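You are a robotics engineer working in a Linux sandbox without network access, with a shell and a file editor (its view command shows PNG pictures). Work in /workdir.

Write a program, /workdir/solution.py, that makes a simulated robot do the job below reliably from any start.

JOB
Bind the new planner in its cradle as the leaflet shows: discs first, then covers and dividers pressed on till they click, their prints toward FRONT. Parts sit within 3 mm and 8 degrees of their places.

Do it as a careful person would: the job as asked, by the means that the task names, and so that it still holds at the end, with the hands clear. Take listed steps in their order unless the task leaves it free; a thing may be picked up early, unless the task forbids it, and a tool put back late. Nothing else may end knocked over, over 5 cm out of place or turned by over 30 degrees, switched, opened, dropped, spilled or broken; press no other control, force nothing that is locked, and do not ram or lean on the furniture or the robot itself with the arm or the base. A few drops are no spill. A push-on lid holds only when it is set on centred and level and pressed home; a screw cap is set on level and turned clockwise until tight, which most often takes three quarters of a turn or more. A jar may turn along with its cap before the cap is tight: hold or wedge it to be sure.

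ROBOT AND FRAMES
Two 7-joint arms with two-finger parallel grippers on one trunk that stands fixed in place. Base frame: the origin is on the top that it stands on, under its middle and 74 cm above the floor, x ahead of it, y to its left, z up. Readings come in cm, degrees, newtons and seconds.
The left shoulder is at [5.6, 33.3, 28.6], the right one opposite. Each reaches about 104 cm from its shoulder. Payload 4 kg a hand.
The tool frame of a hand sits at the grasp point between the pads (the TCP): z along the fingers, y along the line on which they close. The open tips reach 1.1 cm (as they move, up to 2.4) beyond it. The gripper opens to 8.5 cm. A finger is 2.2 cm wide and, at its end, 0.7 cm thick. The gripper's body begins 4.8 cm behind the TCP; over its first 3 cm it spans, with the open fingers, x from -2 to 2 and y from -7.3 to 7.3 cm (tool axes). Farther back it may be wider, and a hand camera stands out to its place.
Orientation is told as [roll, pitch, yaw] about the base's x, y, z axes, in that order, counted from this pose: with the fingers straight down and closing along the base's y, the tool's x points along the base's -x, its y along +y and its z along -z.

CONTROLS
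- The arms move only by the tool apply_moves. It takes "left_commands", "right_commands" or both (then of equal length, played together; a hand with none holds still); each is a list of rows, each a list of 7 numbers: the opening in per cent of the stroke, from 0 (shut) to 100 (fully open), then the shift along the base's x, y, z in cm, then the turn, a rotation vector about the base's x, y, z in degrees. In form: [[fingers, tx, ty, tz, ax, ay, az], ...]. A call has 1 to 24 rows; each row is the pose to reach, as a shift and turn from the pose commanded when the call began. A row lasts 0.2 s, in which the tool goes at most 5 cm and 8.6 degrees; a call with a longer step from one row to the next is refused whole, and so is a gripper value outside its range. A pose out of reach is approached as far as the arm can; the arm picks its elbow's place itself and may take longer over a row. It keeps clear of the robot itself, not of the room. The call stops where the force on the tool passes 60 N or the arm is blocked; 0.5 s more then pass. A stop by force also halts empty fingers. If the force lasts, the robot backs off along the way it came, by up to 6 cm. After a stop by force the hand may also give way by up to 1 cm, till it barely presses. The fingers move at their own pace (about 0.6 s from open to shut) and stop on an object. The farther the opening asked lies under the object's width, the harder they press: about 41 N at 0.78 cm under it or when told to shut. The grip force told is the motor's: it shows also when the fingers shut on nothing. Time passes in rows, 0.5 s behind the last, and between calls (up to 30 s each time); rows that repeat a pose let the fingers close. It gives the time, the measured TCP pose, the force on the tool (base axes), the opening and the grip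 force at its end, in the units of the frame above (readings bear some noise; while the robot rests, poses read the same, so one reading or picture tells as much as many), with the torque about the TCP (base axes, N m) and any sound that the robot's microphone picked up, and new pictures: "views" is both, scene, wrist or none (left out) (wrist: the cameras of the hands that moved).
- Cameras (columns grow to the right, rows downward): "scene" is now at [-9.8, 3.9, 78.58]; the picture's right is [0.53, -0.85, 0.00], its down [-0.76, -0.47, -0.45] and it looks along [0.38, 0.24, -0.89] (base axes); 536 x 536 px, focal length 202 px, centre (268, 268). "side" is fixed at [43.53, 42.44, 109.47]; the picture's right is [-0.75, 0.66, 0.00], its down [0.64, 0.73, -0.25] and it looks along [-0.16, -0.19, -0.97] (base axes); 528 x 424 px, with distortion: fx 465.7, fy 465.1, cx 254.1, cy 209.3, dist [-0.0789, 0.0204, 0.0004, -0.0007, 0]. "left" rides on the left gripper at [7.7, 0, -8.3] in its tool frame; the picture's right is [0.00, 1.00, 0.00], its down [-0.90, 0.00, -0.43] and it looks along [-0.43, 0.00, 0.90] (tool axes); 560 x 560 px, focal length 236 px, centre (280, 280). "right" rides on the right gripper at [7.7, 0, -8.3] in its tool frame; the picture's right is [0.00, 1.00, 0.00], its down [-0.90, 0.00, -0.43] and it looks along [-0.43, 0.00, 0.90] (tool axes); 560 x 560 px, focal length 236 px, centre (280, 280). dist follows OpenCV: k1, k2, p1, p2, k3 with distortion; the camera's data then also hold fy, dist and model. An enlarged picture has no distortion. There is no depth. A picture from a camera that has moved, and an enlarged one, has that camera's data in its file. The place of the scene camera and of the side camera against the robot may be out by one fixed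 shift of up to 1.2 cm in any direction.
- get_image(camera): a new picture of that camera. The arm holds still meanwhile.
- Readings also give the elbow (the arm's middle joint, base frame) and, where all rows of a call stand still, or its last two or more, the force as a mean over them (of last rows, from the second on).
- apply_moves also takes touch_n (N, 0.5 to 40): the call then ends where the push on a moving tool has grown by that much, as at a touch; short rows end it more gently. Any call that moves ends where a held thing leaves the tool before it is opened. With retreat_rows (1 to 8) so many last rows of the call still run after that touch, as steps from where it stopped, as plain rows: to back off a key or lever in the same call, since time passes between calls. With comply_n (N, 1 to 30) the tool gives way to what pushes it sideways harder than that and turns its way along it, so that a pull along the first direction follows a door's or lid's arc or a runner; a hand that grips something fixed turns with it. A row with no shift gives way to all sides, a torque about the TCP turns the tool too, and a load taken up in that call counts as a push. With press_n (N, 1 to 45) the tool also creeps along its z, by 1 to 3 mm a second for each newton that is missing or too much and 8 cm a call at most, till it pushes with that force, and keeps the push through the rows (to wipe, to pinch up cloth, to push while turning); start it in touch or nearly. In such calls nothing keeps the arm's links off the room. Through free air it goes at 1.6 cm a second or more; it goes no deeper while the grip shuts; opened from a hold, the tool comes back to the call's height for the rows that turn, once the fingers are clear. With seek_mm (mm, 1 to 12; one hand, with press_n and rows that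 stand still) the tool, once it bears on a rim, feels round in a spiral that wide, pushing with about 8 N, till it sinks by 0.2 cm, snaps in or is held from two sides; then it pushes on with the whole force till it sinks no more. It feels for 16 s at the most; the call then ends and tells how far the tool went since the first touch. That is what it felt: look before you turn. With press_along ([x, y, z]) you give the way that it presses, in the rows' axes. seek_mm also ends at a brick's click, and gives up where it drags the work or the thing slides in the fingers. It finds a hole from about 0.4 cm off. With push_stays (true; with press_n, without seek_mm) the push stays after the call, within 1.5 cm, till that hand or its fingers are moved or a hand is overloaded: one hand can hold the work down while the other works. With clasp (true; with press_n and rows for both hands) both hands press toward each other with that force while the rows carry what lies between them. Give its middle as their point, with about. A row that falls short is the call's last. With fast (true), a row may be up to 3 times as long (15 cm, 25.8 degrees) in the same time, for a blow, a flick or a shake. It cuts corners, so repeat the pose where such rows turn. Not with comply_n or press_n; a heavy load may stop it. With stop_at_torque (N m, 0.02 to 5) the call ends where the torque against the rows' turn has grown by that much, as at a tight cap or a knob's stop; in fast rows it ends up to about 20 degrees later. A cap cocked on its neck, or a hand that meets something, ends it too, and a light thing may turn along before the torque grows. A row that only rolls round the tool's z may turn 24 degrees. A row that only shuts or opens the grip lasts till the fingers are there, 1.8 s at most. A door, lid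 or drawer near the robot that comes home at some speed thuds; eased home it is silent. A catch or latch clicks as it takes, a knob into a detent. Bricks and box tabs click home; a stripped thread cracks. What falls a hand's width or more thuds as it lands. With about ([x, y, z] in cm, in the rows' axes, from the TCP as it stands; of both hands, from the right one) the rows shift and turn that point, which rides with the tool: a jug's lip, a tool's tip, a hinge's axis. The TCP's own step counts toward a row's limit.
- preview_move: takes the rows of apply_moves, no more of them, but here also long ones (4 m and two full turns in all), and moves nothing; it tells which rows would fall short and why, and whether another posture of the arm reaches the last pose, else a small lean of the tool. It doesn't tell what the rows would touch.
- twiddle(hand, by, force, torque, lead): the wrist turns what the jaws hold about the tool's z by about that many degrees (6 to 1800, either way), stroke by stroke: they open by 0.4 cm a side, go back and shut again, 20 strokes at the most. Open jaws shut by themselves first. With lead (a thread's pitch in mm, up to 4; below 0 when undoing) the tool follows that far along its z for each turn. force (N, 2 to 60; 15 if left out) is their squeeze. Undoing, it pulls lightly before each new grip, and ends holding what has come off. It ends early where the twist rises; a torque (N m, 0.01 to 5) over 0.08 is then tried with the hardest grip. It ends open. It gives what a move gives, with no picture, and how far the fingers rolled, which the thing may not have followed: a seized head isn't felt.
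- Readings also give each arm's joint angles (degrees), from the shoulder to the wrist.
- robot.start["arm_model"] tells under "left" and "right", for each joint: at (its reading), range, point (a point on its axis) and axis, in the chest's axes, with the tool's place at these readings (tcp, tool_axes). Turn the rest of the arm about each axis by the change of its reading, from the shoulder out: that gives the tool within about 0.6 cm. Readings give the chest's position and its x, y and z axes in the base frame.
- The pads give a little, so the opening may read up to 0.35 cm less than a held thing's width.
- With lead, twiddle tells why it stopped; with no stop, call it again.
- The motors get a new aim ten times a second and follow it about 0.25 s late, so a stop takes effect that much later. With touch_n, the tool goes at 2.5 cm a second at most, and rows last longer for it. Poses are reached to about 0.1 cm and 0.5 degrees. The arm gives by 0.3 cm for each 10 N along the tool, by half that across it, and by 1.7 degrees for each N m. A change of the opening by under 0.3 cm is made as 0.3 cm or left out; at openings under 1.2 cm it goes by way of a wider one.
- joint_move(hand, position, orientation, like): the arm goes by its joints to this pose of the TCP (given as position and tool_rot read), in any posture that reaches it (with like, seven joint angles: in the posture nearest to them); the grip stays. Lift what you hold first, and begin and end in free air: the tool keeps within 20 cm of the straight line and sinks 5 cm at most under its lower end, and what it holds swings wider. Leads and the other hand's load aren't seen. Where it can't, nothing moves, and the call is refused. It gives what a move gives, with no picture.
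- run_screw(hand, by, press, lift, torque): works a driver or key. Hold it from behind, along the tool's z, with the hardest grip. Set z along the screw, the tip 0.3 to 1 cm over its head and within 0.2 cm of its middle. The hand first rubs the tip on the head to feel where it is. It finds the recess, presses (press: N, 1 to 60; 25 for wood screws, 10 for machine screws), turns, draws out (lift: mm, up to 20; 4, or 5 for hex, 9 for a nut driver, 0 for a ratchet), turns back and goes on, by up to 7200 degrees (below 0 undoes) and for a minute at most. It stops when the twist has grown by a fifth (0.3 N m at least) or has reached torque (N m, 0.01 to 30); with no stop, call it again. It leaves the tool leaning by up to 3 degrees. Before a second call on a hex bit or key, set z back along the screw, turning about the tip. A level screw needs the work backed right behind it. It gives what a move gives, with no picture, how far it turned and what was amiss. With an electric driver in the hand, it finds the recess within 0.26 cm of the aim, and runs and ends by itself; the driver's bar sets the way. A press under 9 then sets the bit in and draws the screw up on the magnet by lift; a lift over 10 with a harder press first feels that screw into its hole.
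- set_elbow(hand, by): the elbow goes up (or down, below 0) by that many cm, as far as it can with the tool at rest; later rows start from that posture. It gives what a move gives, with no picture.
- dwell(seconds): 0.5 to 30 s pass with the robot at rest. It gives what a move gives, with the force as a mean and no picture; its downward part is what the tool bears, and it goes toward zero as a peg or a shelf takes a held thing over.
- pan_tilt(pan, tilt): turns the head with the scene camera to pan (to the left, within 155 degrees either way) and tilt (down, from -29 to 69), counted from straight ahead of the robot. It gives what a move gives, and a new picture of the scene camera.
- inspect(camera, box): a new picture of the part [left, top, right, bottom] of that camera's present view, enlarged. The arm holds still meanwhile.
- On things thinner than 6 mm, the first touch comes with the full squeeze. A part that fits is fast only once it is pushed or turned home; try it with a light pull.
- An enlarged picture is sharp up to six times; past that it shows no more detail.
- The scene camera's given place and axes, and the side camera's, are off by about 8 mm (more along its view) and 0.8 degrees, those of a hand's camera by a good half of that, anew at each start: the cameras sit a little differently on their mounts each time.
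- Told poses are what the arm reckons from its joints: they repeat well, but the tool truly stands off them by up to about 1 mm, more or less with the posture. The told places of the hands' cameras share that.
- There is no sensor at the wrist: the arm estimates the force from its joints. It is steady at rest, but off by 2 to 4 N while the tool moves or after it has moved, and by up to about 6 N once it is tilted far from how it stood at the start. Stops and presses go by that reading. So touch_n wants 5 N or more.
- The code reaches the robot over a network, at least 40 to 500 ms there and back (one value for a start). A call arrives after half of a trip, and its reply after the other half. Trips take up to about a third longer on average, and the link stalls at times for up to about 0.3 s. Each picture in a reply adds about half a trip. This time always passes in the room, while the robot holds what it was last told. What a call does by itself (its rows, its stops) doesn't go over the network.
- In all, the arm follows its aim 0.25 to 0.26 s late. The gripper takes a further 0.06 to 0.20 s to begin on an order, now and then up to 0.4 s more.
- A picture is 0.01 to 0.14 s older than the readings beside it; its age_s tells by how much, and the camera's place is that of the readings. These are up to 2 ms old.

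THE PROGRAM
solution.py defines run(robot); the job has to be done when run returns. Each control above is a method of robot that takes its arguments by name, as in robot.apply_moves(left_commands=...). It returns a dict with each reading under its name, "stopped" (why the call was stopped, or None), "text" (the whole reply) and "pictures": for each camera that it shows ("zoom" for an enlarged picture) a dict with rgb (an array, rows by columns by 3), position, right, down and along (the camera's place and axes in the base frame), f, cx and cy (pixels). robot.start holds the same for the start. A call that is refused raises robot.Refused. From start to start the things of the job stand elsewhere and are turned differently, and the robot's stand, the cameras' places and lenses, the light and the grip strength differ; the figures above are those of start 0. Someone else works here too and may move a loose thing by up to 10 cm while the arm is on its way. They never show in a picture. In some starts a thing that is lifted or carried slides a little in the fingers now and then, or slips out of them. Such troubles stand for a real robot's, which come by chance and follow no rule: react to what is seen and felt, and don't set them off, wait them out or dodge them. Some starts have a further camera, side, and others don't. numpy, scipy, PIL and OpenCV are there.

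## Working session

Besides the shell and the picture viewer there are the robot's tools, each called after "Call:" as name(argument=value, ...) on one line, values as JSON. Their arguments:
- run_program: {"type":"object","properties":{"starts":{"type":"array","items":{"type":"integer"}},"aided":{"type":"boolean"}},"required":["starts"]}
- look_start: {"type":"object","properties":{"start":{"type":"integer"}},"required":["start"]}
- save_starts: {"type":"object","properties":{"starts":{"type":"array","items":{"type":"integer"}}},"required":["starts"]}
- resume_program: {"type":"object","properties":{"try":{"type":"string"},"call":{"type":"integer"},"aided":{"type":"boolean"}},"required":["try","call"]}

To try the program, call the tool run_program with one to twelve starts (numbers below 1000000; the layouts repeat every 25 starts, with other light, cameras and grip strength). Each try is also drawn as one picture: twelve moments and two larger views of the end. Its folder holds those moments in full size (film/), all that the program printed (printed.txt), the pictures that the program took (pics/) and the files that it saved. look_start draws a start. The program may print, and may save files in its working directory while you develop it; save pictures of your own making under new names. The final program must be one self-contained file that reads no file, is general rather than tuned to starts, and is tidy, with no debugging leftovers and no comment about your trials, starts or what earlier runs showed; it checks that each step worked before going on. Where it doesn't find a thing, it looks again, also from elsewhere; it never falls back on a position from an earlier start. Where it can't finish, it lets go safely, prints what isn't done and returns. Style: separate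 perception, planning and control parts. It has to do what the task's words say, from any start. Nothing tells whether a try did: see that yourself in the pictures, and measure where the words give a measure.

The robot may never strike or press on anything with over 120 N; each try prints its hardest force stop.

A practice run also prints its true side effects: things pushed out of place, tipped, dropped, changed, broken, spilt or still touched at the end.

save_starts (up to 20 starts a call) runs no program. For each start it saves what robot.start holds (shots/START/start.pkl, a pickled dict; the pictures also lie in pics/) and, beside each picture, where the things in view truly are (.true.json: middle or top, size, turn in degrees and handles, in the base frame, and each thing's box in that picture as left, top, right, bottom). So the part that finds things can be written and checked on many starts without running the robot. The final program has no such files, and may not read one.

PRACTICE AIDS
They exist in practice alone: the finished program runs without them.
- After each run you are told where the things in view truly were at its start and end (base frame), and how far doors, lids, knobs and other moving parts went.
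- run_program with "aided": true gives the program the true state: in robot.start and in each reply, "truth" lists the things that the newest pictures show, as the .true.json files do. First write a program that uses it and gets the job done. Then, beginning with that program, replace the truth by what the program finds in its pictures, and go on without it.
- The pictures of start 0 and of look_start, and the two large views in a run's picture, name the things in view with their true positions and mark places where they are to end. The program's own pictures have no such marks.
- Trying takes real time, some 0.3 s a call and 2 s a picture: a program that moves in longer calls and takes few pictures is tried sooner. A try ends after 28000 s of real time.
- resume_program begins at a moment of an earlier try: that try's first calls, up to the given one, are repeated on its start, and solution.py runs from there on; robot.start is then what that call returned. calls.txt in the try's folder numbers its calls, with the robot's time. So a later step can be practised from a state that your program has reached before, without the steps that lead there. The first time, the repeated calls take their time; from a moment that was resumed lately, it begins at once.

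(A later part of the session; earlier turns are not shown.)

```bash
cd /workdir; cat src/d_plan.py
```

```text
# ======================================================================================
# Planning
# ======================================================================================

DOWN = np.diag([1.0, -1.0, -1.0])  # fingers down, closing along y, with the camera in front
UPPER_ARM, FOREARM, WRIST_SETBACK, WRIST_FLEX, WRIST_ROLL = 42.1, 31.4, 31.0, 112, 165
ROLLS, PRESS_LEAN = range(-24, 25, 3), 9
DISC_LIFT, SHEET_LIFT, APPROACH = 5.3, 19.0, 3.0
CLEAR_HEIGHT = 26.0  # of the empty hand, over all that stands on the table
FRONT_GAP = 5.5  # from the cradle's middle to a sheet that comes down before it
SWING_HEIGHT = 40.0  # of a hand that holds a sheet anyhow
HOVER_HEIGHT = POST_TOP + 2.5  # of a sheet's lower edge, while it is measured
RELEASE_HEIGHT = POST_TOP - 1.0  # of a sheet's lower edge, when both its corners are in their grooves
SLIDING_SPOT = 5.6 * Z  # where the fingertips bear on a sheet that they slide


def leaning(angle):
    """The hand leant to the front, with the fingers pointing down and back."""
    return turn(angle * Y) @ DOWN


def fingertips_at(point, axes):
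    return Pose(point - TIP_REACH * axes[:, 2], axes)


def interpolate(start, goals, step):
    """The poses, a row apart, from the start through the goals.

    The last row is short, since the arm lands exactly only after a short one.
    """
    for goal in goals:
        shift, spin = goal.p - start.p, turn_vector(goal.R @ start.R.T)
        count = int(max(length(shift) / step, length(spin) / 8)) + 1
        shares = list(np.arange(1, count + 1) / count)
        if goal is goals[-1] and length(shift) / count > 0.8:
            shares.insert(-1, 1 - 0.4 / length(shift))
        yield from (Pose(start.p + shift * share, turn(spin * share) @ start.R) for share in shares)
        start = goal


def survey_poses(shoulder):
    """Places from which a hand overlooks its side of the table."""
    return [Pose((shoulder[0] + x, shoulder[1] * spread, z), DOWN)
            for x, spread, z in ((24, 1, 40), (26, 0.7, 32), (26, 1.5, 42))]


def parking_pose(shoulder):
    return Pose((shoulder[0] + 39, shoulder[1] * 1.35, 38), DOWN)


# Places to look from, each in the frame of what is looked at.
CALIBRATION_POSES = [Pose((4, 0, 21), turn(angle * Z) @ DOWN) for angle in (90, -90, 0)]
LOOKOUTS = {CRADLE.name: Pose((6, 0, 13), leaning(30)), BOARD.name: Pose((5, 8, 22), leaning(15)),
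            RACK.name: Pose((8, 0, 36), leaning(10))}


def stray_lookouts(cradle, shoulder):
    near = [cradle @ Pose((10, y, 26), leaning(lean)) for lean in (10, 25) for y in (-15, 5, -30)]
    return near + survey_poses(shoulder)


def lookouts_round(point, shoulder, from_behind):
    if from_behind:
        poses = [Pose((x, point[1] + y, 28), turn(90 * Z) @ DOWN) for x, y in ((9, -10), (10, 8), (16, -2))]
    else:
        poses = [Pose((np.clip(point[0], 24, 31) + x, point[1] + y, z), leaning(lean))
                 for x, y, z, lean in ((10, -18, 32, 10), (1, 0, 38, 0), (10, 18, 32, 10), (20, 0, 26, 25))]
    return [pose for pose in poses if in_reach(pose, shoulder)]


def watching_pose(cradle, shoulder):
    """Where the free hand watches the sheets from: in front of the cradle, toward its own side."""
    side = np.sign(cradle.inverse(shoulder)[1])
    return cradle @ on_table(0, 0, 35 * side) @ Pose((25, 0, 23.5), leaning(55))


def waiting_pose(cradle, shoulder):
    """Where the free hand waits, clear of the working arm."""
    return watching_pose(cradle, shoulder) + (4, 30 * np.sign(shoulder[1]), 3)


def posture_for(pose, shoulder):
    """The joint angles for a pose with the elbow straight over the line from shoulder to wrist."""
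    wrist = pose(-WRIST_SETBACK * Z) - shoulder
    bend = np.arccos(np.clip((wrist @ wrist - UPPER_ARM ** 2 - FOREARM ** 2) / (2 * UPPER_ARM * FOREARM), -1, 1))
    lift = (np.arctan2(length(wrist[:2]), wrist[2])
            - np.arctan2(FOREARM * np.sin(bend), UPPER_ARM + FOREARM * np.cos(bend)))
    bearing, lift, bend = np.degrees([np.arctan2(wrist[1], wrist[0]), lift, bend])
    forearm = turn(bearing * Z) @ turn((lift + bend) * Y)
    twist, flex, roll = Rotation.from_matrix(forearm.T @ pose.R @ turn(180 * Z)).as_euler("ZYZ", degrees=True)
    mirror = -np.sign(shoulder[1])
    return np.array([mirror * bearing, lift, 0, bend, -mirror * twist, flex, -mirror * roll])


def elbow_room(pose, shoulder):
    """How far a pose is from folding the arm against itself."""
    local = pose.inverse(shoulder)
    return min(length(local + WRIST_SETBACK * Z) - 24.5, 2 * (length(local[:2]) - 11.2))


def in_reach(pose, shoulder):
    bearing, _, _, bend, _, flex, roll = abs(posture_for(pose, shoulder))
    return elbow_room(pose, shoulder) > 0.5 and bearing < 90 and bend > 15 and flex < WRIST_FLEX and roll < WRIST_ROLL


def raised(pose, height, shoulder):
    """The pose at this height, with the hand leaning no more than the wrist allows there."""
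    along = pose.R[:, 2]
    upright = unit(np.cross(Z, along)) * np.degrees(np.arctan2(length(along[:2]), -along[2]))
    poses = [Pose((*pose.p[:2], height), turn(share * upright) @ pose.R) for share in (0, 0.5, 1)]
    return next((high for high in poses if posture_for(high, shoulder)[5] < WRIST_FLEX), poses[-1])


def unwound(pose, shoulder):
    """The pose with the wrist in the middle of its roll."""
    x, y, _ = pose.p - shoulder
    return Pose(pose.p, turn(np.degrees(np.arctan2(y, x)) * Z) @ DOWN)


def clearance(points, obstacles):
    """How far the points keep from the obstacles, which are pairs of a pose and its boxes."""
    gaps = []
    for pose, boxes in obstacles:
        walls, local = np.reshape(boxes, (-1, 3, 2)), pose.inverse(points)[:, None]
        gaps.append(np.maximum(walls[..., 0] - local, local - walls[..., 1]).max(-1).min(initial=np.inf))
    return min(gaps)


def sheet_boxes(sheet, x, z):
    """The boxes of a sheet that stands across x with its foot at z."""
    body = (x - 0.4, x + 0.4, -sheet.half_length, sheet.half_length, z, z + sheet.shoulder)
    if sheet.tab is None:
        return [body]
    return [body, (*body[:2], sheet.tab - TAB_HALF_LENGTH, sheet.tab + TAB_HALF_LENGTH, z, z + sheet.height)]


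def disc_box(centre):
    return tuple(np.ravel([(value - half, value + half) for value, half in zip(centre, (2.3, 0.5, 2.3))]))


def next_disc(in_slots, on_board, cradle, board, blocked):
    """The holder to take from and the slot to fill, or None if the board has no disc that is wanted."""
    for holder in np.argsort(length(board(HOLDERS) - cradle(30 * X))):
        for slot in (0, 6, 1, 5, 2, 4, 3):
            if in_slots[slot] is None and on_board[holder] == DISC_COLOURS[slot] and (holder, slot) not in blocked:
                return holder, slot
    return None


def disc_plan(slot):
    """The grasp in the disc's frame, and where the disc is let go in the cradle's.

    Beside a post there is no room for a finger: such a disc is held by its front and let roll in.
    """
    axes = leaning(30)
    if slot in (0, len(SLOTS) - 1):
        return fingertips_at(0.8 * X + FINGER_HALF_WIDTH * axes[:, 0], axes), Pose(SLOTS[slot] + (1.0, 0, 1.1))
    return fingertips_at(-0.5 * axes[:, 2], axes), Pose(SLOTS[slot] + (-0.1, 0, 0.15))


def disc_route(disc, cradle, slot):
    """A disc's way from where it stands to the front of its slot, round the posts.

    It travels low and tilted, so that it can't roll far if it falls.
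    """
    height = HOLDERS[0, 2] + DISC_LIFT
    corner = Pose((7.5, np.clip(cradle.inverse(disc.p)[1], -15, 15), height), turn(-31 * X))
    return [disc + DISC_LIFT * Z, cradle @ corner, cradle @ Pose((7.5, SLOTS[slot, 1], height))]


def holder_seats(on_board):
    """The poses of a disc in the free holders, with its x up and its z toward the hand; the easiest first."""
    seats = [Pose(centre, np.transpose([Z, side * X, side * Y])) for side in (-1, 1)
             for centre, colour in zip(HOLDERS, on_board) if not colour]
    return sorted(seats, key=lambda seat: (seat.R[1, 2], -seat.p[0], -seat.p[1] * seat.R[1, 2]))


def hand_room(poses, pads, obstacles, shoulder):
    """How much room the hand has at these poses; below zero if too little."""
    if not in_reach(poses[0], shoulder):
        return -1
    fingers = clearance(np.vstack([pose(pads) for pose in poses]), obstacles)
    body = clearance(np.vstack([pose(HAND_BODY) for pose in poses]), obstacles) if fingers > -0.05 else -1
    return min(body, 2) + 4 * min(fingers, 0.3) if body > 0.2 else -1


def stray_plan(disc, seats, board, obstacles, shoulder):
    """How to grip a stray disc across its diameter so that it can be stood in one of the board's seats, or None.

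    Returns the disc's pose, turned about its axis as in the seat, the tool's pose in that frame, and the seat.
    """
    plans = []
    for lean, depth in product((30, 45, 60, 75, 90), (0, 0.35, 0.8)):
        axes = leaning(lean)
        grasp = Pose(-axes @ (FINGER_HALF_WIDTH - 0.3 - depth, 0, WIDE_TIP_REACH - 0.12 - depth), axes)
        usable = [seat for seat in seats if hand_room([board @ seat @ grasp], WIDE_PADS, obstacles, shoulder) > 1]
        for seat, flip, angle in product(usable[:1], (0, 180), range(0, 360, 10)):
            pose = disc @ Pose(R=turn(flip * X) @ turn(angle * Z))
            pick, start = pose @ grasp, pose @ grasp @ Pose(-APPROACH * Z)
            room = hand_room([pick, start], WIDE_PADS, obstacles, shoulder)
            if room >= 0 and in_reach(start + 6 * Z, shoulder) and abs(posture_for(pick, shoulder)[6]) < 135:
                plans.append((room + depth - 0.3 * pick.R[0, 2], pose, grasp, seat))
    return max(plans, key=lambda plan: plan[0])[1:] if plans else None


def stray_route(pick, goal, obstacles):
    """The tool's lowest clear way with a stray disc: up, across with the camera to the front, and round to the goal."""
    for lift in range(2, 20):
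        up = pick + lift * Z
        route = [up, Pose((*goal.p[:2], max(up.p[2], goal.p[2])), leaning(30)), goal]
        way = interpolate(up, route[1:], 1.0)
        if all(clearance(pose(np.vstack([WIDE_PADS, HAND_BODY])), obstacles) > 1 for pose in way):
            break
    return route


def groove_pose(cradle, sheet, height):
    return cradle @ Pose((GROOVES[SHEETS.index(sheet)], 0, height))


def sheet_route(berth, cradle):
    """A sheet's way from where it stands, round those that are bound, to the front of the cradle."""
    x, y, _ = cradle.inverse(berth.p)
    height = STAND_FLOOR + SHEET_LIFT
    return [berth + SHEET_LIFT * Z, cradle @ Pose((max(x, 4), 0.85 * y, height)),
            cradle @ Pose((FRONT_GAP, 0, height))]


def over_sheet(y, z, roll):
    """A tool pose in a sheet's frame, rolled in its plane, with the lower corner of the fingertips at z."""
    drop = FINGER_HALF_WIDTH * abs(np.sin(np.radians(roll)))
    return fingertips_at((0, y, z + drop), turn(roll * X) @ turn(90 * Z) @ DOWN)


def roomiest(poses, places, shoulder):
    """Of tool poses in a sheet's frame, the most central and upright that leaves the arm room at its places."""
    def merit(pose):
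        room = min(elbow_room(place @ pose, shoulder) for place in places)
        return min(room, 2.0) - 0.06 * abs(pose(TIP_REACH * Z)[1]) - 1.2 * abs(pose.R[1, 2])
    return max(poses, key=merit)


def top_grasps(sheet, rolls):
    """The grasps by which a sheet can be stood in its grooves."""
    spots = np.arange(-5, 6) if sheet.tab is None else sheet.tab + np.array([-1, 0, 1])
    return [over_sheet(y, sheet.height - grip_depth(sheet), roll) for y, roll in product(spots, rolls)]


def sheet_press(sheet, y, seat, shoulder):
    """The tool pose, leant a little to the front, that puts a corner of the shut fingertips on a sheet's top."""
    lean = Pose(sheet.height * Z, turn(PRESS_LEAN * Y)) @ Pose(-sheet.height * Z)
    poses = [lean @ over_sheet(y + FINGER_HALF_WIDTH * np.sign(roll), sheet.height, roll) for roll in ROLLS if roll]
    return seat @ roomiest(poses, [seat + -1.5 * Z], shoulder)


def press_spots(sheet):
    """Where to press a sheet: as near its middle as the top can be reached, then to either side."""
    if sheet.tab:
        inner = np.sign(sheet.tab) * (abs(sheet.tab) - TAB_HALF_LENGTH + 0.8)
        return [inner] * 5
    return [0, 0, 3.5, -1, 0] if sheet.tab is None else [0, 0, 1.2, -1.2, 0]


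def grip_depth(sheet):
    """The deepest grip at which the fingers stay over the sheets that are already bound."""
    cover_top = SHEETS[0].seat + SHEETS[0].height
    return 2.0 if sheet is SHEETS[0] else RELEASE_HEIGHT + sheet.height - cover_top - 0.3


def rim_grasps(sheet):
    """Grasps all round a sheet."""
    grasps = []
    for a, b in cut(sheet_outline(sheet._replace(tab=None)), 3.5):
        along = unit(a - b)
        edge = Pose((a + b) / 2 * (0, 1, 1), np.transpose([X, along, np.cross(X, along)]))
        grasps += [edge @ over_sheet(0, -2.5, roll) for roll in (-40, -20, 0, 20, 40)]
    return grasps


def pinch_plan(sheet, pose, grasps, obstacles, shoulder, tried):
    """How to take a loose sheet by one of the grasps, with the camera on either side; or None.

    Returns the grasp and the tool's way. The fingers may come at a slant to the sheet. If it rests on its far
    edge, the lower finger then tips it up into line before they shut, so that it levers on nothing.
    """
    plans, with_sheet = [], obstacles + [(pose, sheet_boxes(sheet, 0, 0))]
    for grasp, side, slant in product(grasps, (0, 180), (0, 15, -15, 30, -30)):
        grasp = grasp @ Pose(R=turn(side * Z))
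        pick = pose @ grasp @ Pose(1.5 * Z, turn(slant * X)) @ Pose(-1.5 * Z)
        start = pick + -4.5 * (pose @ grasp).R[:, 2]
        if pick.R[2, 2] < 0.05 and not any(pick.is_near(way[1], 1.5, 20) for way in tried):
            room = min(hand_room([pick], NARROW_PADS, obstacles, shoulder),
                       hand_room([start + z * Z for z in (0, 3, 6, 10)], NARROW_PADS, with_sheet, shoulder))
            if room >= 0:
                strain = 0.1 * length(grasp.inverse(6 * Z)[:2]) + 0.05 * max(posture_for(start, shoulder)[5], 95)
                plans.append((room - strain - 0.06 * abs(slant) - pick.R[2, 2], grasp, start, pick))
    if not plans:
        return None
    _, grasp, start, pick = max(plans, key=lambda plan: plan[0])
    far = grasp.inverse(sheet_outline(sheet))[..., 2].max() * Z
    scoop = (pose @ grasp)(far) - pick(far)
    rests_on_far_edge = scoop[2] > 0.5 and abs(pick.R[2, 0]) < 0.3
    return grasp, [start, pick, pick + scoop * rests_on_far_edge]


def lifting_route(pick, shoulder):
    """The tool's way with a loose sheet: straight up, then to where it may swing freely over the table."""
    up = raised(pick, pick.p[2] + 14, shoulder)
    return [up, raised(up + min(32 - up.p[0], 0) * X, SWING_HEIGHT, shoulder)]


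def laying_route(sheet, grasp, pick, cradle, shoulder):
    """The tool's way down till a sheet, however it is held, leans with its far edge on the table before the cradle."""
    held = Pose(R=turn(45 * Y) @ turn(np.copysign(90, pick.R[1, 0]) * Z) @ DOWN) @ grasp.inverse
    corners = held(sheet_outline(sheet))[:, 0]
    down = (held + (cradle(7 * X) - (corners[:, 0].min(), corners[:, 1].mean(), corners[:, 2].min()))) @ grasp
    return [raised(down, SWING_HEIGHT, shoulder), down]


def slides(sheet, pose, middle, edge):
    """Ways to slide a lying sheet: out onto free table, else round, else to the table's edge.

    Each is a list of the fingertips' x, y and heading. At the edge, the sheet's top is to jut out
    askew, since the wrist can't bend far enough to take it from straight ahead.
    """
    (x, y, z), normal = pose(SLIDING_SPOT), pose.R[:, 0] * np.sign(pose.R[2, 0])
    propped, level = z > 0.6, np.degrees(np.arctan(normal[1] / (normal[0] + 0.05)))
    free = edge - (4 if propped else 6)
    askew = -50 if sheet.tab == 0 else 62 if sheet.tab and sheet.tab * pose.R[2, 0] > 0 else -62
    half = ((np.degrees(np.arctan2(pose.R[1, 2], pose.R[0, 2])) - askew + 180) % 360 - 180) / 2
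    if x < free - 3:
        yield from ([(x, y, level), (free, y + aside, level)] for aside in (0, -8, 8))
    if propped:
        yield [(x, y, level), (x, middle, level)]
    elif abs(half) > 12 or abs(y - middle) > 4:
        yield [(x, y, half), (free, y, half), (free, middle, half), (free, middle, 0), (free, middle, -half)]
    if x < edge - 3.5:
        yield [(x, y, np.clip(half, -12, 12)), (edge - 2.8, y, np.clip(-half, -12, 12))]


def sliding_route(sheet, pose, choices, obstacles, shoulder, tried):
    """The open hand's way for the first of the slides in which neither it nor the sheet meets anything, or None."""
    fingertips = Pose(pose(SLIDING_SPOT) * Z, leaning(15)) @ Pose((0.1 - FINGER_HALF_WIDTH, 0, -OPEN_TIP_REACH))
    face = pose(lattice(0, sheet.half_length * np.linspace(-1, 1, 19), np.linspace(0, sheet.shoulder, 12))) + 0.3 * Z
    for stops in choices if abs(pose.R[2, 0]) > 0.9 else ():
        route = [on_table(*stop) @ fingertips for stop in stops]
        swept = np.vstack([tool(route[0].inverse(face)) for tool in interpolate(route[0], route[1:], 1.0)])
        if (clearance(swept, obstacles) > min(clearance(face, obstacles), 0) - 0.15
                and hand_room(route, OPEN_PADS, obstacles, shoulder) >= 0
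                and not any(all(route[end].is_near(way[end], 1, 10) for end in (0, -1)) for way in tried)):
            return route
    return None
```

```bash
cd /workdir; cat src/e_control.py
```

```text
# ======================================================================================
# Control
# ======================================================================================

ZERO_AXES = np.diag([-1.0, 1.0, -1.0])  # the tool's axes at a roll, pitch and yaw of zero
ROWS_IN_A_CALL, FULL_GAP = 24, 8.5


class Trouble(Exception):
    """The job can't go on."""


class Mishap(Exception):
    """A step has gone wrong and may be tried again."""


class Blocked(Mishap):
    """Something is in the way, so that the same step would fail again."""


class Moved(Mishap):
    """A fixture has been moved since it was measured."""


class Link:
    """The calls to the robot, with its newest readings and the sounds that it has heard."""

    def __init__(self, robot):
        self.robot, self.readings, self.sounds = robot, dict(robot.start), []

    def call(self, control, **arguments):
        reply = getattr(self.robot, control)(**arguments)
        self.readings.update(reply)
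        if reply.get("heard"):
            self.sounds.append(str(reply["heard"]))
        return reply

    def heard_click(self):
        return any("snap" in sound or "click" in sound for sound in self.sounds)


class Arm:
    """One arm with its gripper and camera."""

    def __init__(self, link, side):
        self.link, self.side = link, side
        chest = Pose(link.readings["chest position"], np.transpose(link.readings["chest axes"]))
        joints = chest(link.readings["arm_model"][side]["point"])
        self.shoulder = np.array([*joints[0, :2], joints[1, 2]])
        self.opening = 100
        self.mount, self.white = Pose(), 1.0
        self.seen_at, self.offsets = None, []
        self.frame = self.look()

    @property
    def reading(self):
        angles = self.link.readings[self.side + "_tool_rot"]
        return Pose(self.link.readings[self.side + "_position"],
                    Rotation.from_euler("xyz", angles, degrees=True).as_matrix() @ ZERO_AXES)

    @property
    def pose(self):
        """The tool's pose: by its camera's place, or after a move by its reading, which is offset from that."""
        offset = nudge(np.median(self.offsets, 0))
        return self.seen_at or Pose(self.reading.p + offset.p, offset.R @ self.reading.R)

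    @property
    def gap(self):
        return self.link.readings[self.side + "_finger_gap"]

    @property
    def holds(self):
        return self.opening == 0 and self.gap > 0.1

    def look(self, points=None):
        """A new view, enlarged to the points if some are given."""
        if points is None:
            picture = self.link.call("get_image", camera=self.side)["pictures"][self.side]
        else:
            pixels = self.frame.project(points, self.pose @ CAMERA @ self.mount)
            side = int(min(np.ptp(pixels, axis=0).max() + 24, *self.frame.size))
            corner = np.clip((pixels.min(0) + pixels.max(0) - side) / 2, 0, self.frame.size - side).astype(int)
            box = np.append(corner, corner + side).tolist()
            picture = self.link.call("inspect", camera=self.side, box=box)["pictures"]["zoom"]
        view = View(picture, self.mount, self.white)
        tool = self.seen_at = view.told @ CAMERA.inverse
        self.offsets.append([*(tool.p - self.reading.p), *turn_vector(tool.R @ self.reading.R.T)])
        return view

    def drive(self, control, **arguments):
        """Calls a control that moves the arm. Returns why it was stopped, or None."""
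        self.seen_at = None
        stopped = self.link.call(control, **arguments)["stopped"]
        if stopped and "left the tool" in stopped:
            raise Mishap("it slipped out of the fingers")
        return stopped

    def move(self, *goals, opening=None, step=4.5, touch=None, press=None):
        """Goes straight through the goals, bearing on with press (N). Returns whether a touch (N) ended it early."""
        self.opening = self.opening if opening is None else opening
        options = {name: force for name, force in (("touch_n", touch), ("press_n", press)) if force}
        way = [self.pose, *interpolate(self.pose, goals, step)]
        for first in range(0, len(way) - 1, ROWS_IN_A_CALL):
            start, *poses = way[first:first + ROWS_IN_A_CALL + 1]
            rows = [[self.opening, *(pose.p - start.p).tolist(), *turn_vector(pose.R @ start.R.T).tolist()]
                    for pose in poses]
            stopped = self.drive("apply_moves", **{self.side + "_commands": rows}, **options)
            if stopped and touch:
                return True
            if stopped or not (press or self.pose.is_near(poses[-1], 2.5, 15)):
                raise Trouble(f"the {self.side} arm fell short ({stopped or 'out of reach'})")
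        return False

    def swing(self, goal):
        """Goes through free air by the joints, into a good posture."""
        angles = Rotation.from_matrix(goal.R @ ZERO_AXES).as_euler("xyz", degrees=True)
        try:
            self.drive("joint_move", hand=self.side, position=goal.p.tolist(), orientation=angles.tolist(),
                       like=posture_for(goal, self.shoulder).tolist())
        except self.link.robot.Refused:
            if not self.pose.is_near(goal, np.inf, 10):
                self.move(unwound(self.pose, self.shoulder), unwound(goal, self.shoulder))
        if not self.pose.is_near(goal, 1, 3):
            self.move(goal)

    def go(self, goal):
        """Goes up, across and down to the goal; across by the joints, and high, where that takes a large turn."""
        straight = self.pose.is_near(goal, np.inf, 60)
        self.rise(goal.p[2] if straight else max(goal.p[2], CLEAR_HEIGHT))
        over = raised(goal, self.pose.p[2], self.shoulder)
        (self.move if straight else self.swing)(over)
        if not over.is_near(goal, 0.5, 1):
            self.move(goal)

    def rise(self, height):
        """Goes up to at least this height."""
        if height > self.pose.p[2] + 0.5:
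            self.move(raised(self.pose, height, self.shoulder))

    def park(self):
        self.rise(CLEAR_HEIGHT)
        self.swing(parking_pose(self.shoulder))

    def fingers(self, opening):
        self.opening = opening
        self.drive("apply_moves", **{self.side + "_commands": [[opening, 0, 0, 0, 0, 0, 0]] * 2})

    def release(self):
        """Opens the fingers a little wider than they are."""
        self.fingers(min(100, round(100 * (self.gap + 1.2) / FULL_GAP)))

    def check_hold(self, thickness, slack=0.3, failure=Mishap):
        if not max(thickness / 2, thickness - 0.5) < self.gap < thickness + slack:
            raise failure("the fingers don't hold it")
```

```bash
cd /workdir; cat src/f_job.py
```

```text
# ======================================================================================
# The job
# ======================================================================================

class Job:
    def __init__(self, robot):
        self.link = Link(robot)
        self.hand, self.watcher = Arm(self.link, "left"), Arm(self.link, "right")
        self.places = {}
        self.berths, self.table_edge = {}, None
        self.way_back, self.tried = [], []
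        self.last_grasp, self.last_pose = Pose(), Pose()  # of the sheet that is being placed
        self.in_slots, self.on_board = [None] * len(SLOTS), [None] * len(HOLDERS)
        self.bound = []

    @property
    def cradle(self):
        return self.places[CRADLE.name]

    def do(self):
        self.get_ready()
        self.set_discs()
        self.bind_sheets()

    def undone(self):
        discs = [f"{colour} disc {slot + 1}" for slot, colour in enumerate(DISC_COLOURS)
                 if self.in_slots[slot] != colour]
        return discs + [sheet.name for sheet in SHEETS if sheet not in self.bound]

    # ---- Finding things

    def get_ready(self):
        """Overlooks the table with both hands, and gives the work to the arm nearest to the cradle."""
        arms = [self.hand, self.watcher]
        for lookouts in zip(*(survey_poses(arm.shoulder) for arm in arms)):
            for arm, lookout in zip(arms, lookouts):
                arm.swing(lookout)
            cradle = spot([arm.look() for arm in arms], EMPTY_CRADLE)
            if cradle:
                self.hand, self.watcher = sorted(arms, key=lambda arm: length(arm.shoulder - cradle.p))
                self.watcher.park()
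                if self.calibrate_on(cradle):
                    self.table_edge = find_table_edge(self.look_round(self.cradle.p), self.cradle)
                    return
        raise Trouble("the cradle wasn't found")

    def calibrate_on(self, cradle):
        """Measures the cradle from all round, which also tells how the camera sits. Returns whether that worked."""
        hand, views = self.hand, []
        for pose in CALIBRATION_POSES:
            hand.swing(cradle @ pose)
            views.append(hand.look(cradle(CRADLE.corners)))
        fingers = hand.look(hand.pose(lattice((-1.5, 1.5), (-5.2, 5.2), (-2, 1.5))))
        result = all(register(view, EMPTY_CRADLE, cradle) for view in views) and calibrate(views, cradle, fingers)
        if result:
            hand.white = measure_white(views[-1], cradle)
            self.places[CRADLE.name], hand.mount = result
        return bool(result)

    def look_round(self, point, from_behind=False, corners=None):
        """Views of the place round a point from several sides, enlarged to the corners if some are given."""
        views = []
        self.hand.rise(CLEAR_HEIGHT)
        for lookout in lookouts_round(point, self.hand.shoulder, from_behind):
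            self.hand.swing(lookout)
            views.append(self.hand.look(corners))
        return views

    def guesses(self, fixture):
        """Rough poses of a fixture: where it was last seen, and then where it is spotted from above."""
        if fixture.name in self.places:
            yield self.places[fixture.name]
        for lookout in survey_poses(self.hand.shoulder):
            self.hand.rise(CLEAR_HEIGHT)
            self.hand.swing(lookout)
            self.hand.fingers(100)
            view = self.hand.look()
            taken = [pose.p for name, pose in self.places.items() if name != fixture.name]
            for _ in range(2):
                pose = spot([view], fixture, taken)
                if pose:
                    yield pose
                    taken.append(pose.p)

    def measure(self, fixture):
        """Goes to look at a fixture, wherever it is now. Returns its pose and the view."""
        for guess in self.guesses(fixture):
            self.hand.go(guess @ LOOKOUTS[fixture.name])
            view = self.hand.look(guess(fixture.corners))
            pose = fit_fixture(view, fixture, guess)
            if pose:
                self.places[fixture.name] = pose
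                return pose, view
        raise Trouble(f"the {fixture.name} wasn't found")

    def measure_rack(self):
        rack, view = self.measure(RACK)
        self.berths = self.berths or read_berths(view, rack)
        return rack

    def check(self, fixture):
        """Takes a last look at a fixture from where the hand is. Returns its pose."""
        pose = self.places[fixture.name]
        pose = refit(self.hand.look(pose(fixture.corners)), fixture, pose)
        if not pose:
            raise Moved(f"the {fixture.name} isn't where it was")
        self.places[fixture.name] = pose
        return pose

    # ---- Taking and letting go

    def take(self, way, lift, thickness, slack=0.3):
        """Goes gently along the way and grips; the lift is what will bring the thing clear of its neighbours."""
        hand, pick, self.way_back = self.hand, way[-1], []
        if hand.move(*way, step=0.5, touch=10) and not hand.pose.is_near(pick, 0.3, 3):
            raise Blocked("something is in the fingers' way")
        hand.fingers(0)
        hand.check_hold(thickness, slack, Blocked)
        self.way_back = [pick + lift * Z, pick]

    def let_go(self):
        """Puts what the fingers hold back where it came from, and lifts the hand clear."""
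        hand = self.hand
        if self.way_back and hand.holds:
            above, pick = self.way_back
            with suppress(Mishap, Trouble):
                hand.go(above + 2 * Z)
                hand.move(pick, step=0.5, touch=8)
        hand.release()
        hand.move(hand.pose @ Pose(-APPROACH * Z), step=1.5)
        hand.rise(CLEAR_HEIGHT)

    def finish(self):
        for step in (self.let_go, self.watcher.park, self.hand.park):
            with suppress(Trouble, Mishap, self.link.robot.Refused):
                step()

    # ---- The discs

    def set_discs(self):
        blocked = set()
        for _ in range(5 * len(SLOTS)):
            cradle, view = self.measure(CRADLE)
            self.in_slots = read_discs(view, cradle, SLOTS)
            if tuple(self.in_slots) == DISC_COLOURS:
                return
            board, view = self.measure(BOARD)
            self.on_board = read_discs(view, board, HOLDERS)
            choice = next_disc(self.in_slots, self.on_board, cradle, board, blocked)
            try:
                if choice:
                    self.set_disc(board, *choice)
                elif self.fetch_stray() or blocked:
                    blocked.clear()
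                else:
                    raise Trouble("a disc is missing")
            except Mishap as mishap:
                if choice and isinstance(mishap, Blocked):
                    blocked.add(choice)
                self.let_go()
        raise Trouble("a disc couldn't be set")

    def set_disc(self, board, holder, slot):
        hand = self.hand
        grasp, release = disc_plan(slot)
        hand.move(board @ Pose(HOLDERS[holder]) @ grasp + 4 * Z, opening=22)
        disc = self.check(BOARD) @ Pose(HOLDERS[holder])
        self.take([disc @ grasp], DISC_LIFT, DISC_THICKNESS)
        hand.move(*[pose @ grasp for pose in disc_route(disc, self.cradle, slot)])
        place = self.check(CRADLE) @ release @ grasp
        hand.move(place + 3 * Z)
        hand.check_hold(DISC_THICKNESS)
        if hand.move(place, step=0.5, touch=8) and hand.pose.p[2] > place.p[2] + 0.6:
            raise Blocked("something lies on the slot")
        hand.fingers(15)
        back = hand.pose @ Pose(-3 * Z)
        hand.move(back, back + 5 * Z, step=2.5)

    # ---- Discs that have slipped out of the fingers

    def placed_discs(self):
        """The boxes of the discs that stand where they should, with the pose of their fixture."""
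        slots = [centre for centre, colour, wanted in zip(SLOTS, self.in_slots, DISC_COLOURS) if colour == wanted]
        holders = [centre for centre, colour in zip(HOLDERS, self.on_board) if colour]
        return [(self.cradle, list(map(disc_box, slots))), (self.places[BOARD.name], list(map(disc_box, holders)))]

    def obstacles(self, loose_sheet=None):
        """All that the hand has to keep clear of."""
        bases = [Pose()] + [on_table(*arm.shoulder[:2], 0) for arm in (self.hand, self.watcher)]
        bound = [box for sheet, x in zip(self.bound, GROOVES) for box in sheet_boxes(sheet, x, sheet.seat)]
        waiting = [box for sheet, x in self.berths.items() if sheet not in self.bound and sheet is not loose_sheet
                   for box in sheet_boxes(sheet, x, STAND_FLOOR)]
        return (self.placed_discs() + [(base, ARM_BASE) for base in bases]
                + [(Pose(), [(-np.inf, self.table_edge, -np.inf, np.inf, -np.inf, 0)]),
                   (self.cradle, CRADLE_BODY + bound), (self.places[RACK.name], RACK_BODY + waiting),
                   (self.places[BOARD.name], BOARD.boxes)])

    def find_strays(self):
        """The poses of the discs that aren't where they should be, from each place that shows some."""
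        hand = self.hand
        rack = self.measure_rack()
        known = [pose(lattice(*np.reshape(box, (3, 2)))) for pose, boxes in self.placed_discs() for box in boxes]
        known += [self.cradle(lattice((3, 4.5), (-3.3, 3.3), 1.26)), rack(RACK.corners)]
        for lookout, lean in zip(stray_lookouts(self.cradle, hand.shoulder), cycle((20, 40, 5))):
            hand.go(lookout)
            hand.fingers(100)
            overview, strays = hand.look(), []
            for colour, pixel in spot_strays(overview, known)[:3]:
                points, views = [overview.point_at(pixel, height) for height in (0.3, 1.7, 3.2, 5)], []
                for y in (-5, 5):
                    hand.go(Pose(points[1] + y * Y, leaning(lean)) @ Pose(-18 * Z))
                    views.append(hand.look(points[1] + lattice((-6, 6), (-6, 6), 0)))
                pose = fit_stray(views, colour, points)
                if pose and not any(pose.is_near(other, 0.4, 181) for other in strays):
                    strays.append(pose)
                    known.append(pose(lattice((-2.6, 2.6), (-2.6, 2.6), (-0.6, 0.6))))
            yield sorted(strays, key=lambda stray: -stray.p[2])

    def fetch_stray(self):
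        """Stands a stray disc in a free holder. Returns whether there was one that could be gripped."""
        free = holder_seats(self.on_board)
        for strays in self.find_strays() if free else ():
            for disc in strays:
                obstacles = self.obstacles() + [(other, DISC_BODY) for other in strays if other is not disc]
                plan = stray_plan(disc, free, self.places[BOARD.name], obstacles, self.hand.shoulder)
                if plan:
                    self.stand_disc(*plan)
                    return True
        return False

    def stand_disc(self, disc, grasp, holder):
        """Takes a disc across its diameter and stands it in the holder."""
        hand = self.hand
        hand.fingers(64)
        hand.go(disc @ grasp @ Pose(-APPROACH * Z))
        self.take([disc @ grasp], DISC_LIFT, 2 * DISC_RADIUS)
        place = self.places[BOARD.name] @ holder @ grasp
        hand.move(*stray_route(hand.pose, place + 3 * Z, self.obstacles()), step=3)
        for offset in (0, 0.12, -0.12, 0.24, -0.24):
            hand.check_hold(2 * DISC_RADIUS)
            seat = self.check(BOARD) @ holder @ Pose(offset * Z)
            expected = hand.pose @ grasp.inverse
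            grasp = fit_held_disc(hand.look(expected(lattice((-4, 4), (-4, 4), 0))), expected).inverse @ hand.pose
            hand.move(seat @ grasp + 1.8 * Z, seat @ grasp + 0.3 * Z, step=0.3, touch=6)
            if (hand.pose @ grasp.inverse).p[2] < seat.p[2] + 0.6:
                hand.release()
                hand.move(hand.pose + 5 * Z, step=1.5)
                return
            hand.move(seat @ grasp + 3 * Z, step=1.5)
        raise Mishap("the disc doesn't go into the holder")

    # ---- The covers and dividers

    def bind_sheets(self):
        self.hand.move(self.cradle @ Pose((8, 0, 34), DOWN))
        self.watcher.swing(waiting_pose(self.cradle, self.watcher.shoulder))
        for sheet in SHEETS:
            self.place_sheet(sheet)
            self.press_sheet(sheet)
            self.bound.append(sheet)

    def place_sheet(self, sheet):
        """Stands a sheet in its grooves, on the discs."""
        self.tried = []
        for attempt in range(6):
            try:
                self.make_room()
                grasp = attempt and self.retrieve_sheet(sheet) or self.take_sheet(sheet)
                self.insert_sheet(sheet, grasp)
                self.last_pose = self.cradle
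            except Mishap as mishap:
                self.start_over(isinstance(mishap, Moved) and self.hand.holds)
            if self.stands_in_grooves(sheet):
                return
        raise Trouble(f"the {sheet.name} couldn't be brought into its grooves")

    def start_over(self, cradle_moved):
        self.make_room()
        self.let_go()
        self.last_pose = self.hand.pose @ self.last_grasp.inverse
        if cradle_moved and self.bound:
            self.measure(CRADLE)
        elif cradle_moved:
            self.watcher.park()
            self.set_discs()
        self.hand.rise(CLEAR_HEIGHT)

    def make_room(self):
        self.watcher.move(waiting_pose(self.cradle, self.watcher.shoulder))

    def take_sheet(self, sheet):
        """Brings a sheet from its berth to the front of the cradle. Returns the grasp."""
        hand, rack = self.hand, self.measure_rack()
        berth = Pose((self.berths[sheet], 0, STAND_FLOOR))
        places = [rack @ berth, groove_pose(self.cradle, sheet, RELEASE_HEIGHT)]
        grasp = self.last_grasp = roomiest(top_grasps(sheet, ROLLS), places, hand.shoulder)
        hand.move(rack @ berth @ grasp + 4 * Z, opening=40)
        pick = self.check(RACK) @ berth @ grasp
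        self.take([pick], SHEET_LIFT, SHEET_THICKNESS)
        hand.move(*[pose @ grasp for pose in sheet_route(pick @ grasp.inverse, self.cradle)])
        return grasp

    def watch_sheet(self, sheet, expected):
        """The pose of a sheet over the cradle, from each place where the free hand sees it and its print."""
        lookout = watching_pose(self.cradle, self.watcher.shoulder)
        for shift in ((0, 0, 0), (3, 0, 2), (0, 0, -3)):
            if not self.watcher.pose.is_near(lookout + shift, 0.5, 2):
                self.watcher.move(lookout + shift)
            view = self.watcher.look(np.vstack([self.cradle(CRADLE.corners), expected(sheet_outline(sheet))[:, 0]]))
            if register(view, CRADLE, self.cradle):
                view.rgb /= measure_white(view, self.cradle)
                pose = fit_sheet(view, sheet, expected, self.cradle)
                if pose and name_sheet(view, pose) is sheet:
                    yield pose

    def stands_in_grooves(self, sheet):
        seat = groove_pose(self.cradle, sheet, sheet.seat)
        return any(pose.is_near(seat, 0.7, 2.5) for pose in self.watch_sheet(sheet, seat))

    def measure_grasp(self, sheet, grasp):
        self.hand.check_hold(SHEET_THICKNESS)
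        for pose in self.watch_sheet(sheet, self.hand.pose @ grasp.inverse):
            return pose.inverse @ self.hand.pose
        raise Mishap(f"the {sheet.name} isn't seen in the fingers with its print toward FRONT")

    def insert_sheet(self, sheet, grasp):
        hand = self.hand
        if hand.move(self.cradle @ Pose((FRONT_GAP, 0, HOVER_HEIGHT)) @ grasp, step=0.5, touch=10):
            raise Blocked("something is under the sheet")
        hand.move(groove_pose(self.check(CRADLE), sheet, HOVER_HEIGHT) @ grasp, step=1.5)
        corners = lattice(0, (-sheet.half_length, sheet.half_length), 0)
        self.link.sounds.clear()
        for offset in (0, 0.08, -0.08, 0, 0.16, -0.16):
            groove = groove_pose(self.check(CRADLE), sheet, 0) @ Pose(offset * X)
            grasp = self.measure_grasp(sheet, grasp)
            hand.move(*[groove @ grasp + height * Z for height in (POST_TOP + 0.8, RELEASE_HEIGHT)], step=0.35, touch=6)
            grasp = self.measure_grasp(sheet, grasp)
            heights = (hand.pose @ grasp.inverse)(corners)[:, 2]
            if heights.max() < POST_TOP - 0.6 and np.ptp(heights) < 0.5:
                hand.release()
                hand.move(hand.pose + 2 * Z, hand.pose + (2, 0, 2.5))
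                return
            hand.move(hand.pose + (HOVER_HEIGHT - heights.min()) * Z, step=1.5)
        raise Mishap(f"the {sheet.name} doesn't go into its grooves")

    def press_sheet(self, sheet):
        hand = self.hand
        seat = groove_pose(self.cradle, sheet, sheet.seat)
        for y, force in zip(press_spots(sheet), (20, 30, 40, 40, 40)):
            press = sheet_press(sheet, y, seat, hand.shoulder)
            hand.fingers(0)
            hand.go(press + 1.5 * Z)
            hand.move(press + (-0.5 - 0.05 * force) * Z, step=0.3, touch=force)
            hand.move(press + 1.5 * Z)
            if self.link.heard_click() and self.stands_in_grooves(sheet):
                hand.move(press + (4, 0, 8))
                return
        raise Trouble(f"the {sheet.name} didn't click home")

    # ---- Sheets that have slipped out of the fingers

    def find_sheet(self, sheet):
        """The pose of a loose sheet, or None."""
        self.hand.fingers(100)
        cradle, rack = self.cradle.p, self.places[RACK.name].p
        for point, from_behind in ((cradle + rack) / 2, False), (rack, False), (cradle, False), (rack, True):
            rough = spot_sheet(self.look_round(point, from_behind), sheet, self.cradle)
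            corners = rough(lattice((-1, 1), (-11, 11), (-2, 15)))
            views = self.look_round(corners.mean(0), from_behind, corners)
            pose = len(views) > 1 and fit_loose_sheet(views, sheet, rough, self.last_pose)
            if pose:
                return pose
        return None

    def retrieve_sheet(self, sheet):
        """Brings a loose sheet to the front of the cradle. Returns the grasp, or None if the sheet isn't seen.

        Where its top can't be gripped, it is first laid flat and slid till its top juts over the table's edge.
        """
        hand, groove = self.hand, groove_pose(self.cradle, sheet, RELEASE_HEIGHT)
        fitting = [grasp for grasp in top_grasps(sheet, ROLLS[::2]) if elbow_room(groove @ grasp, hand.shoulder) > 1]
        self.watcher.park()
        for _ in range(15):
            pose = self.find_sheet(sheet)
            if not pose:
                return None
            obstacles = self.obstacles(sheet)
            plan = pinch_plan(sheet, pose, fitting, obstacles, hand.shoulder, self.tried)
            if plan:
                self.lift_sheet(sheet, *plan)
                self.check_cradle(plan[0])
                return plan[0]
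            choices = slides(sheet, pose, self.cradle.p[1], self.table_edge)
            route = sliding_route(sheet, pose, choices, obstacles, hand.shoulder, self.tried)
            if route:
                self.slide_sheet(route)
                self.last_pose = route[-1] @ route[0].inverse @ pose
                continue
            plan = pinch_plan(sheet, pose, rim_grasps(sheet), obstacles, hand.shoulder, self.tried)
            if not plan:
                break
            self.lift_sheet(sheet, *plan)
            self.let_go()
        raise Trouble(f"the {sheet.name} lies where the fingers can't take it")

    def check_cradle(self, grasp):
        """Brings the held sheet before the cradle, and looks whether its fall has shifted that or the discs."""
        hand, front = self.hand, self.cradle @ Pose((9, 0, HOVER_HEIGHT + 2)) @ grasp
        hand.swing(raised(front, SWING_HEIGHT, hand.shoulder))
        hand.move(front)
        view = hand.look(self.cradle(CRADLE.corners))
        cradle = fit_fixture(view, CRADLE, self.cradle)
        if not cradle or not self.bound and tuple(read_discs(view, cradle, SLOTS)) != DISC_COLOURS:
            raise Moved("the cradle or its discs have been knocked")
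        self.places[CRADLE.name] = cradle

    def lift_sheet(self, sheet, grasp, way):
        hand, self.last_grasp = self.hand, grasp
        self.tried.append(way)
        hand.fingers(28)
        hand.go(way[0])
        self.take(way[1:], SHEET_LIFT, SHEET_THICKNESS, slack=2)
        self.way_back = laying_route(sheet, grasp, hand.pose, self.cradle, hand.shoulder)
        hand.move(*lifting_route(hand.pose, hand.shoulder), step=2)

    def slide_sheet(self, route):
        hand = self.hand
        self.tried.append(route)
        hand.go(route[0] + 1.5 * Z)
        if hand.move(route[0] + -1.0 * Z, step=0.2, touch=6):
            hand.move(*[pose + (hand.pose.p - route[0].p) * Z for pose in route[1:]], step=0.5, press=9)
        hand.move(hand.pose + 5 * Z, step=1.5)


def run(robot):
    job = Job(robot)
    try:
        job.do()
    except (Trouble, Mishap, robot.Refused) as reason:
        print(f"Stopped, since {reason}. Not done: {', '.join(job.undone())}.")
    job.finish()
```

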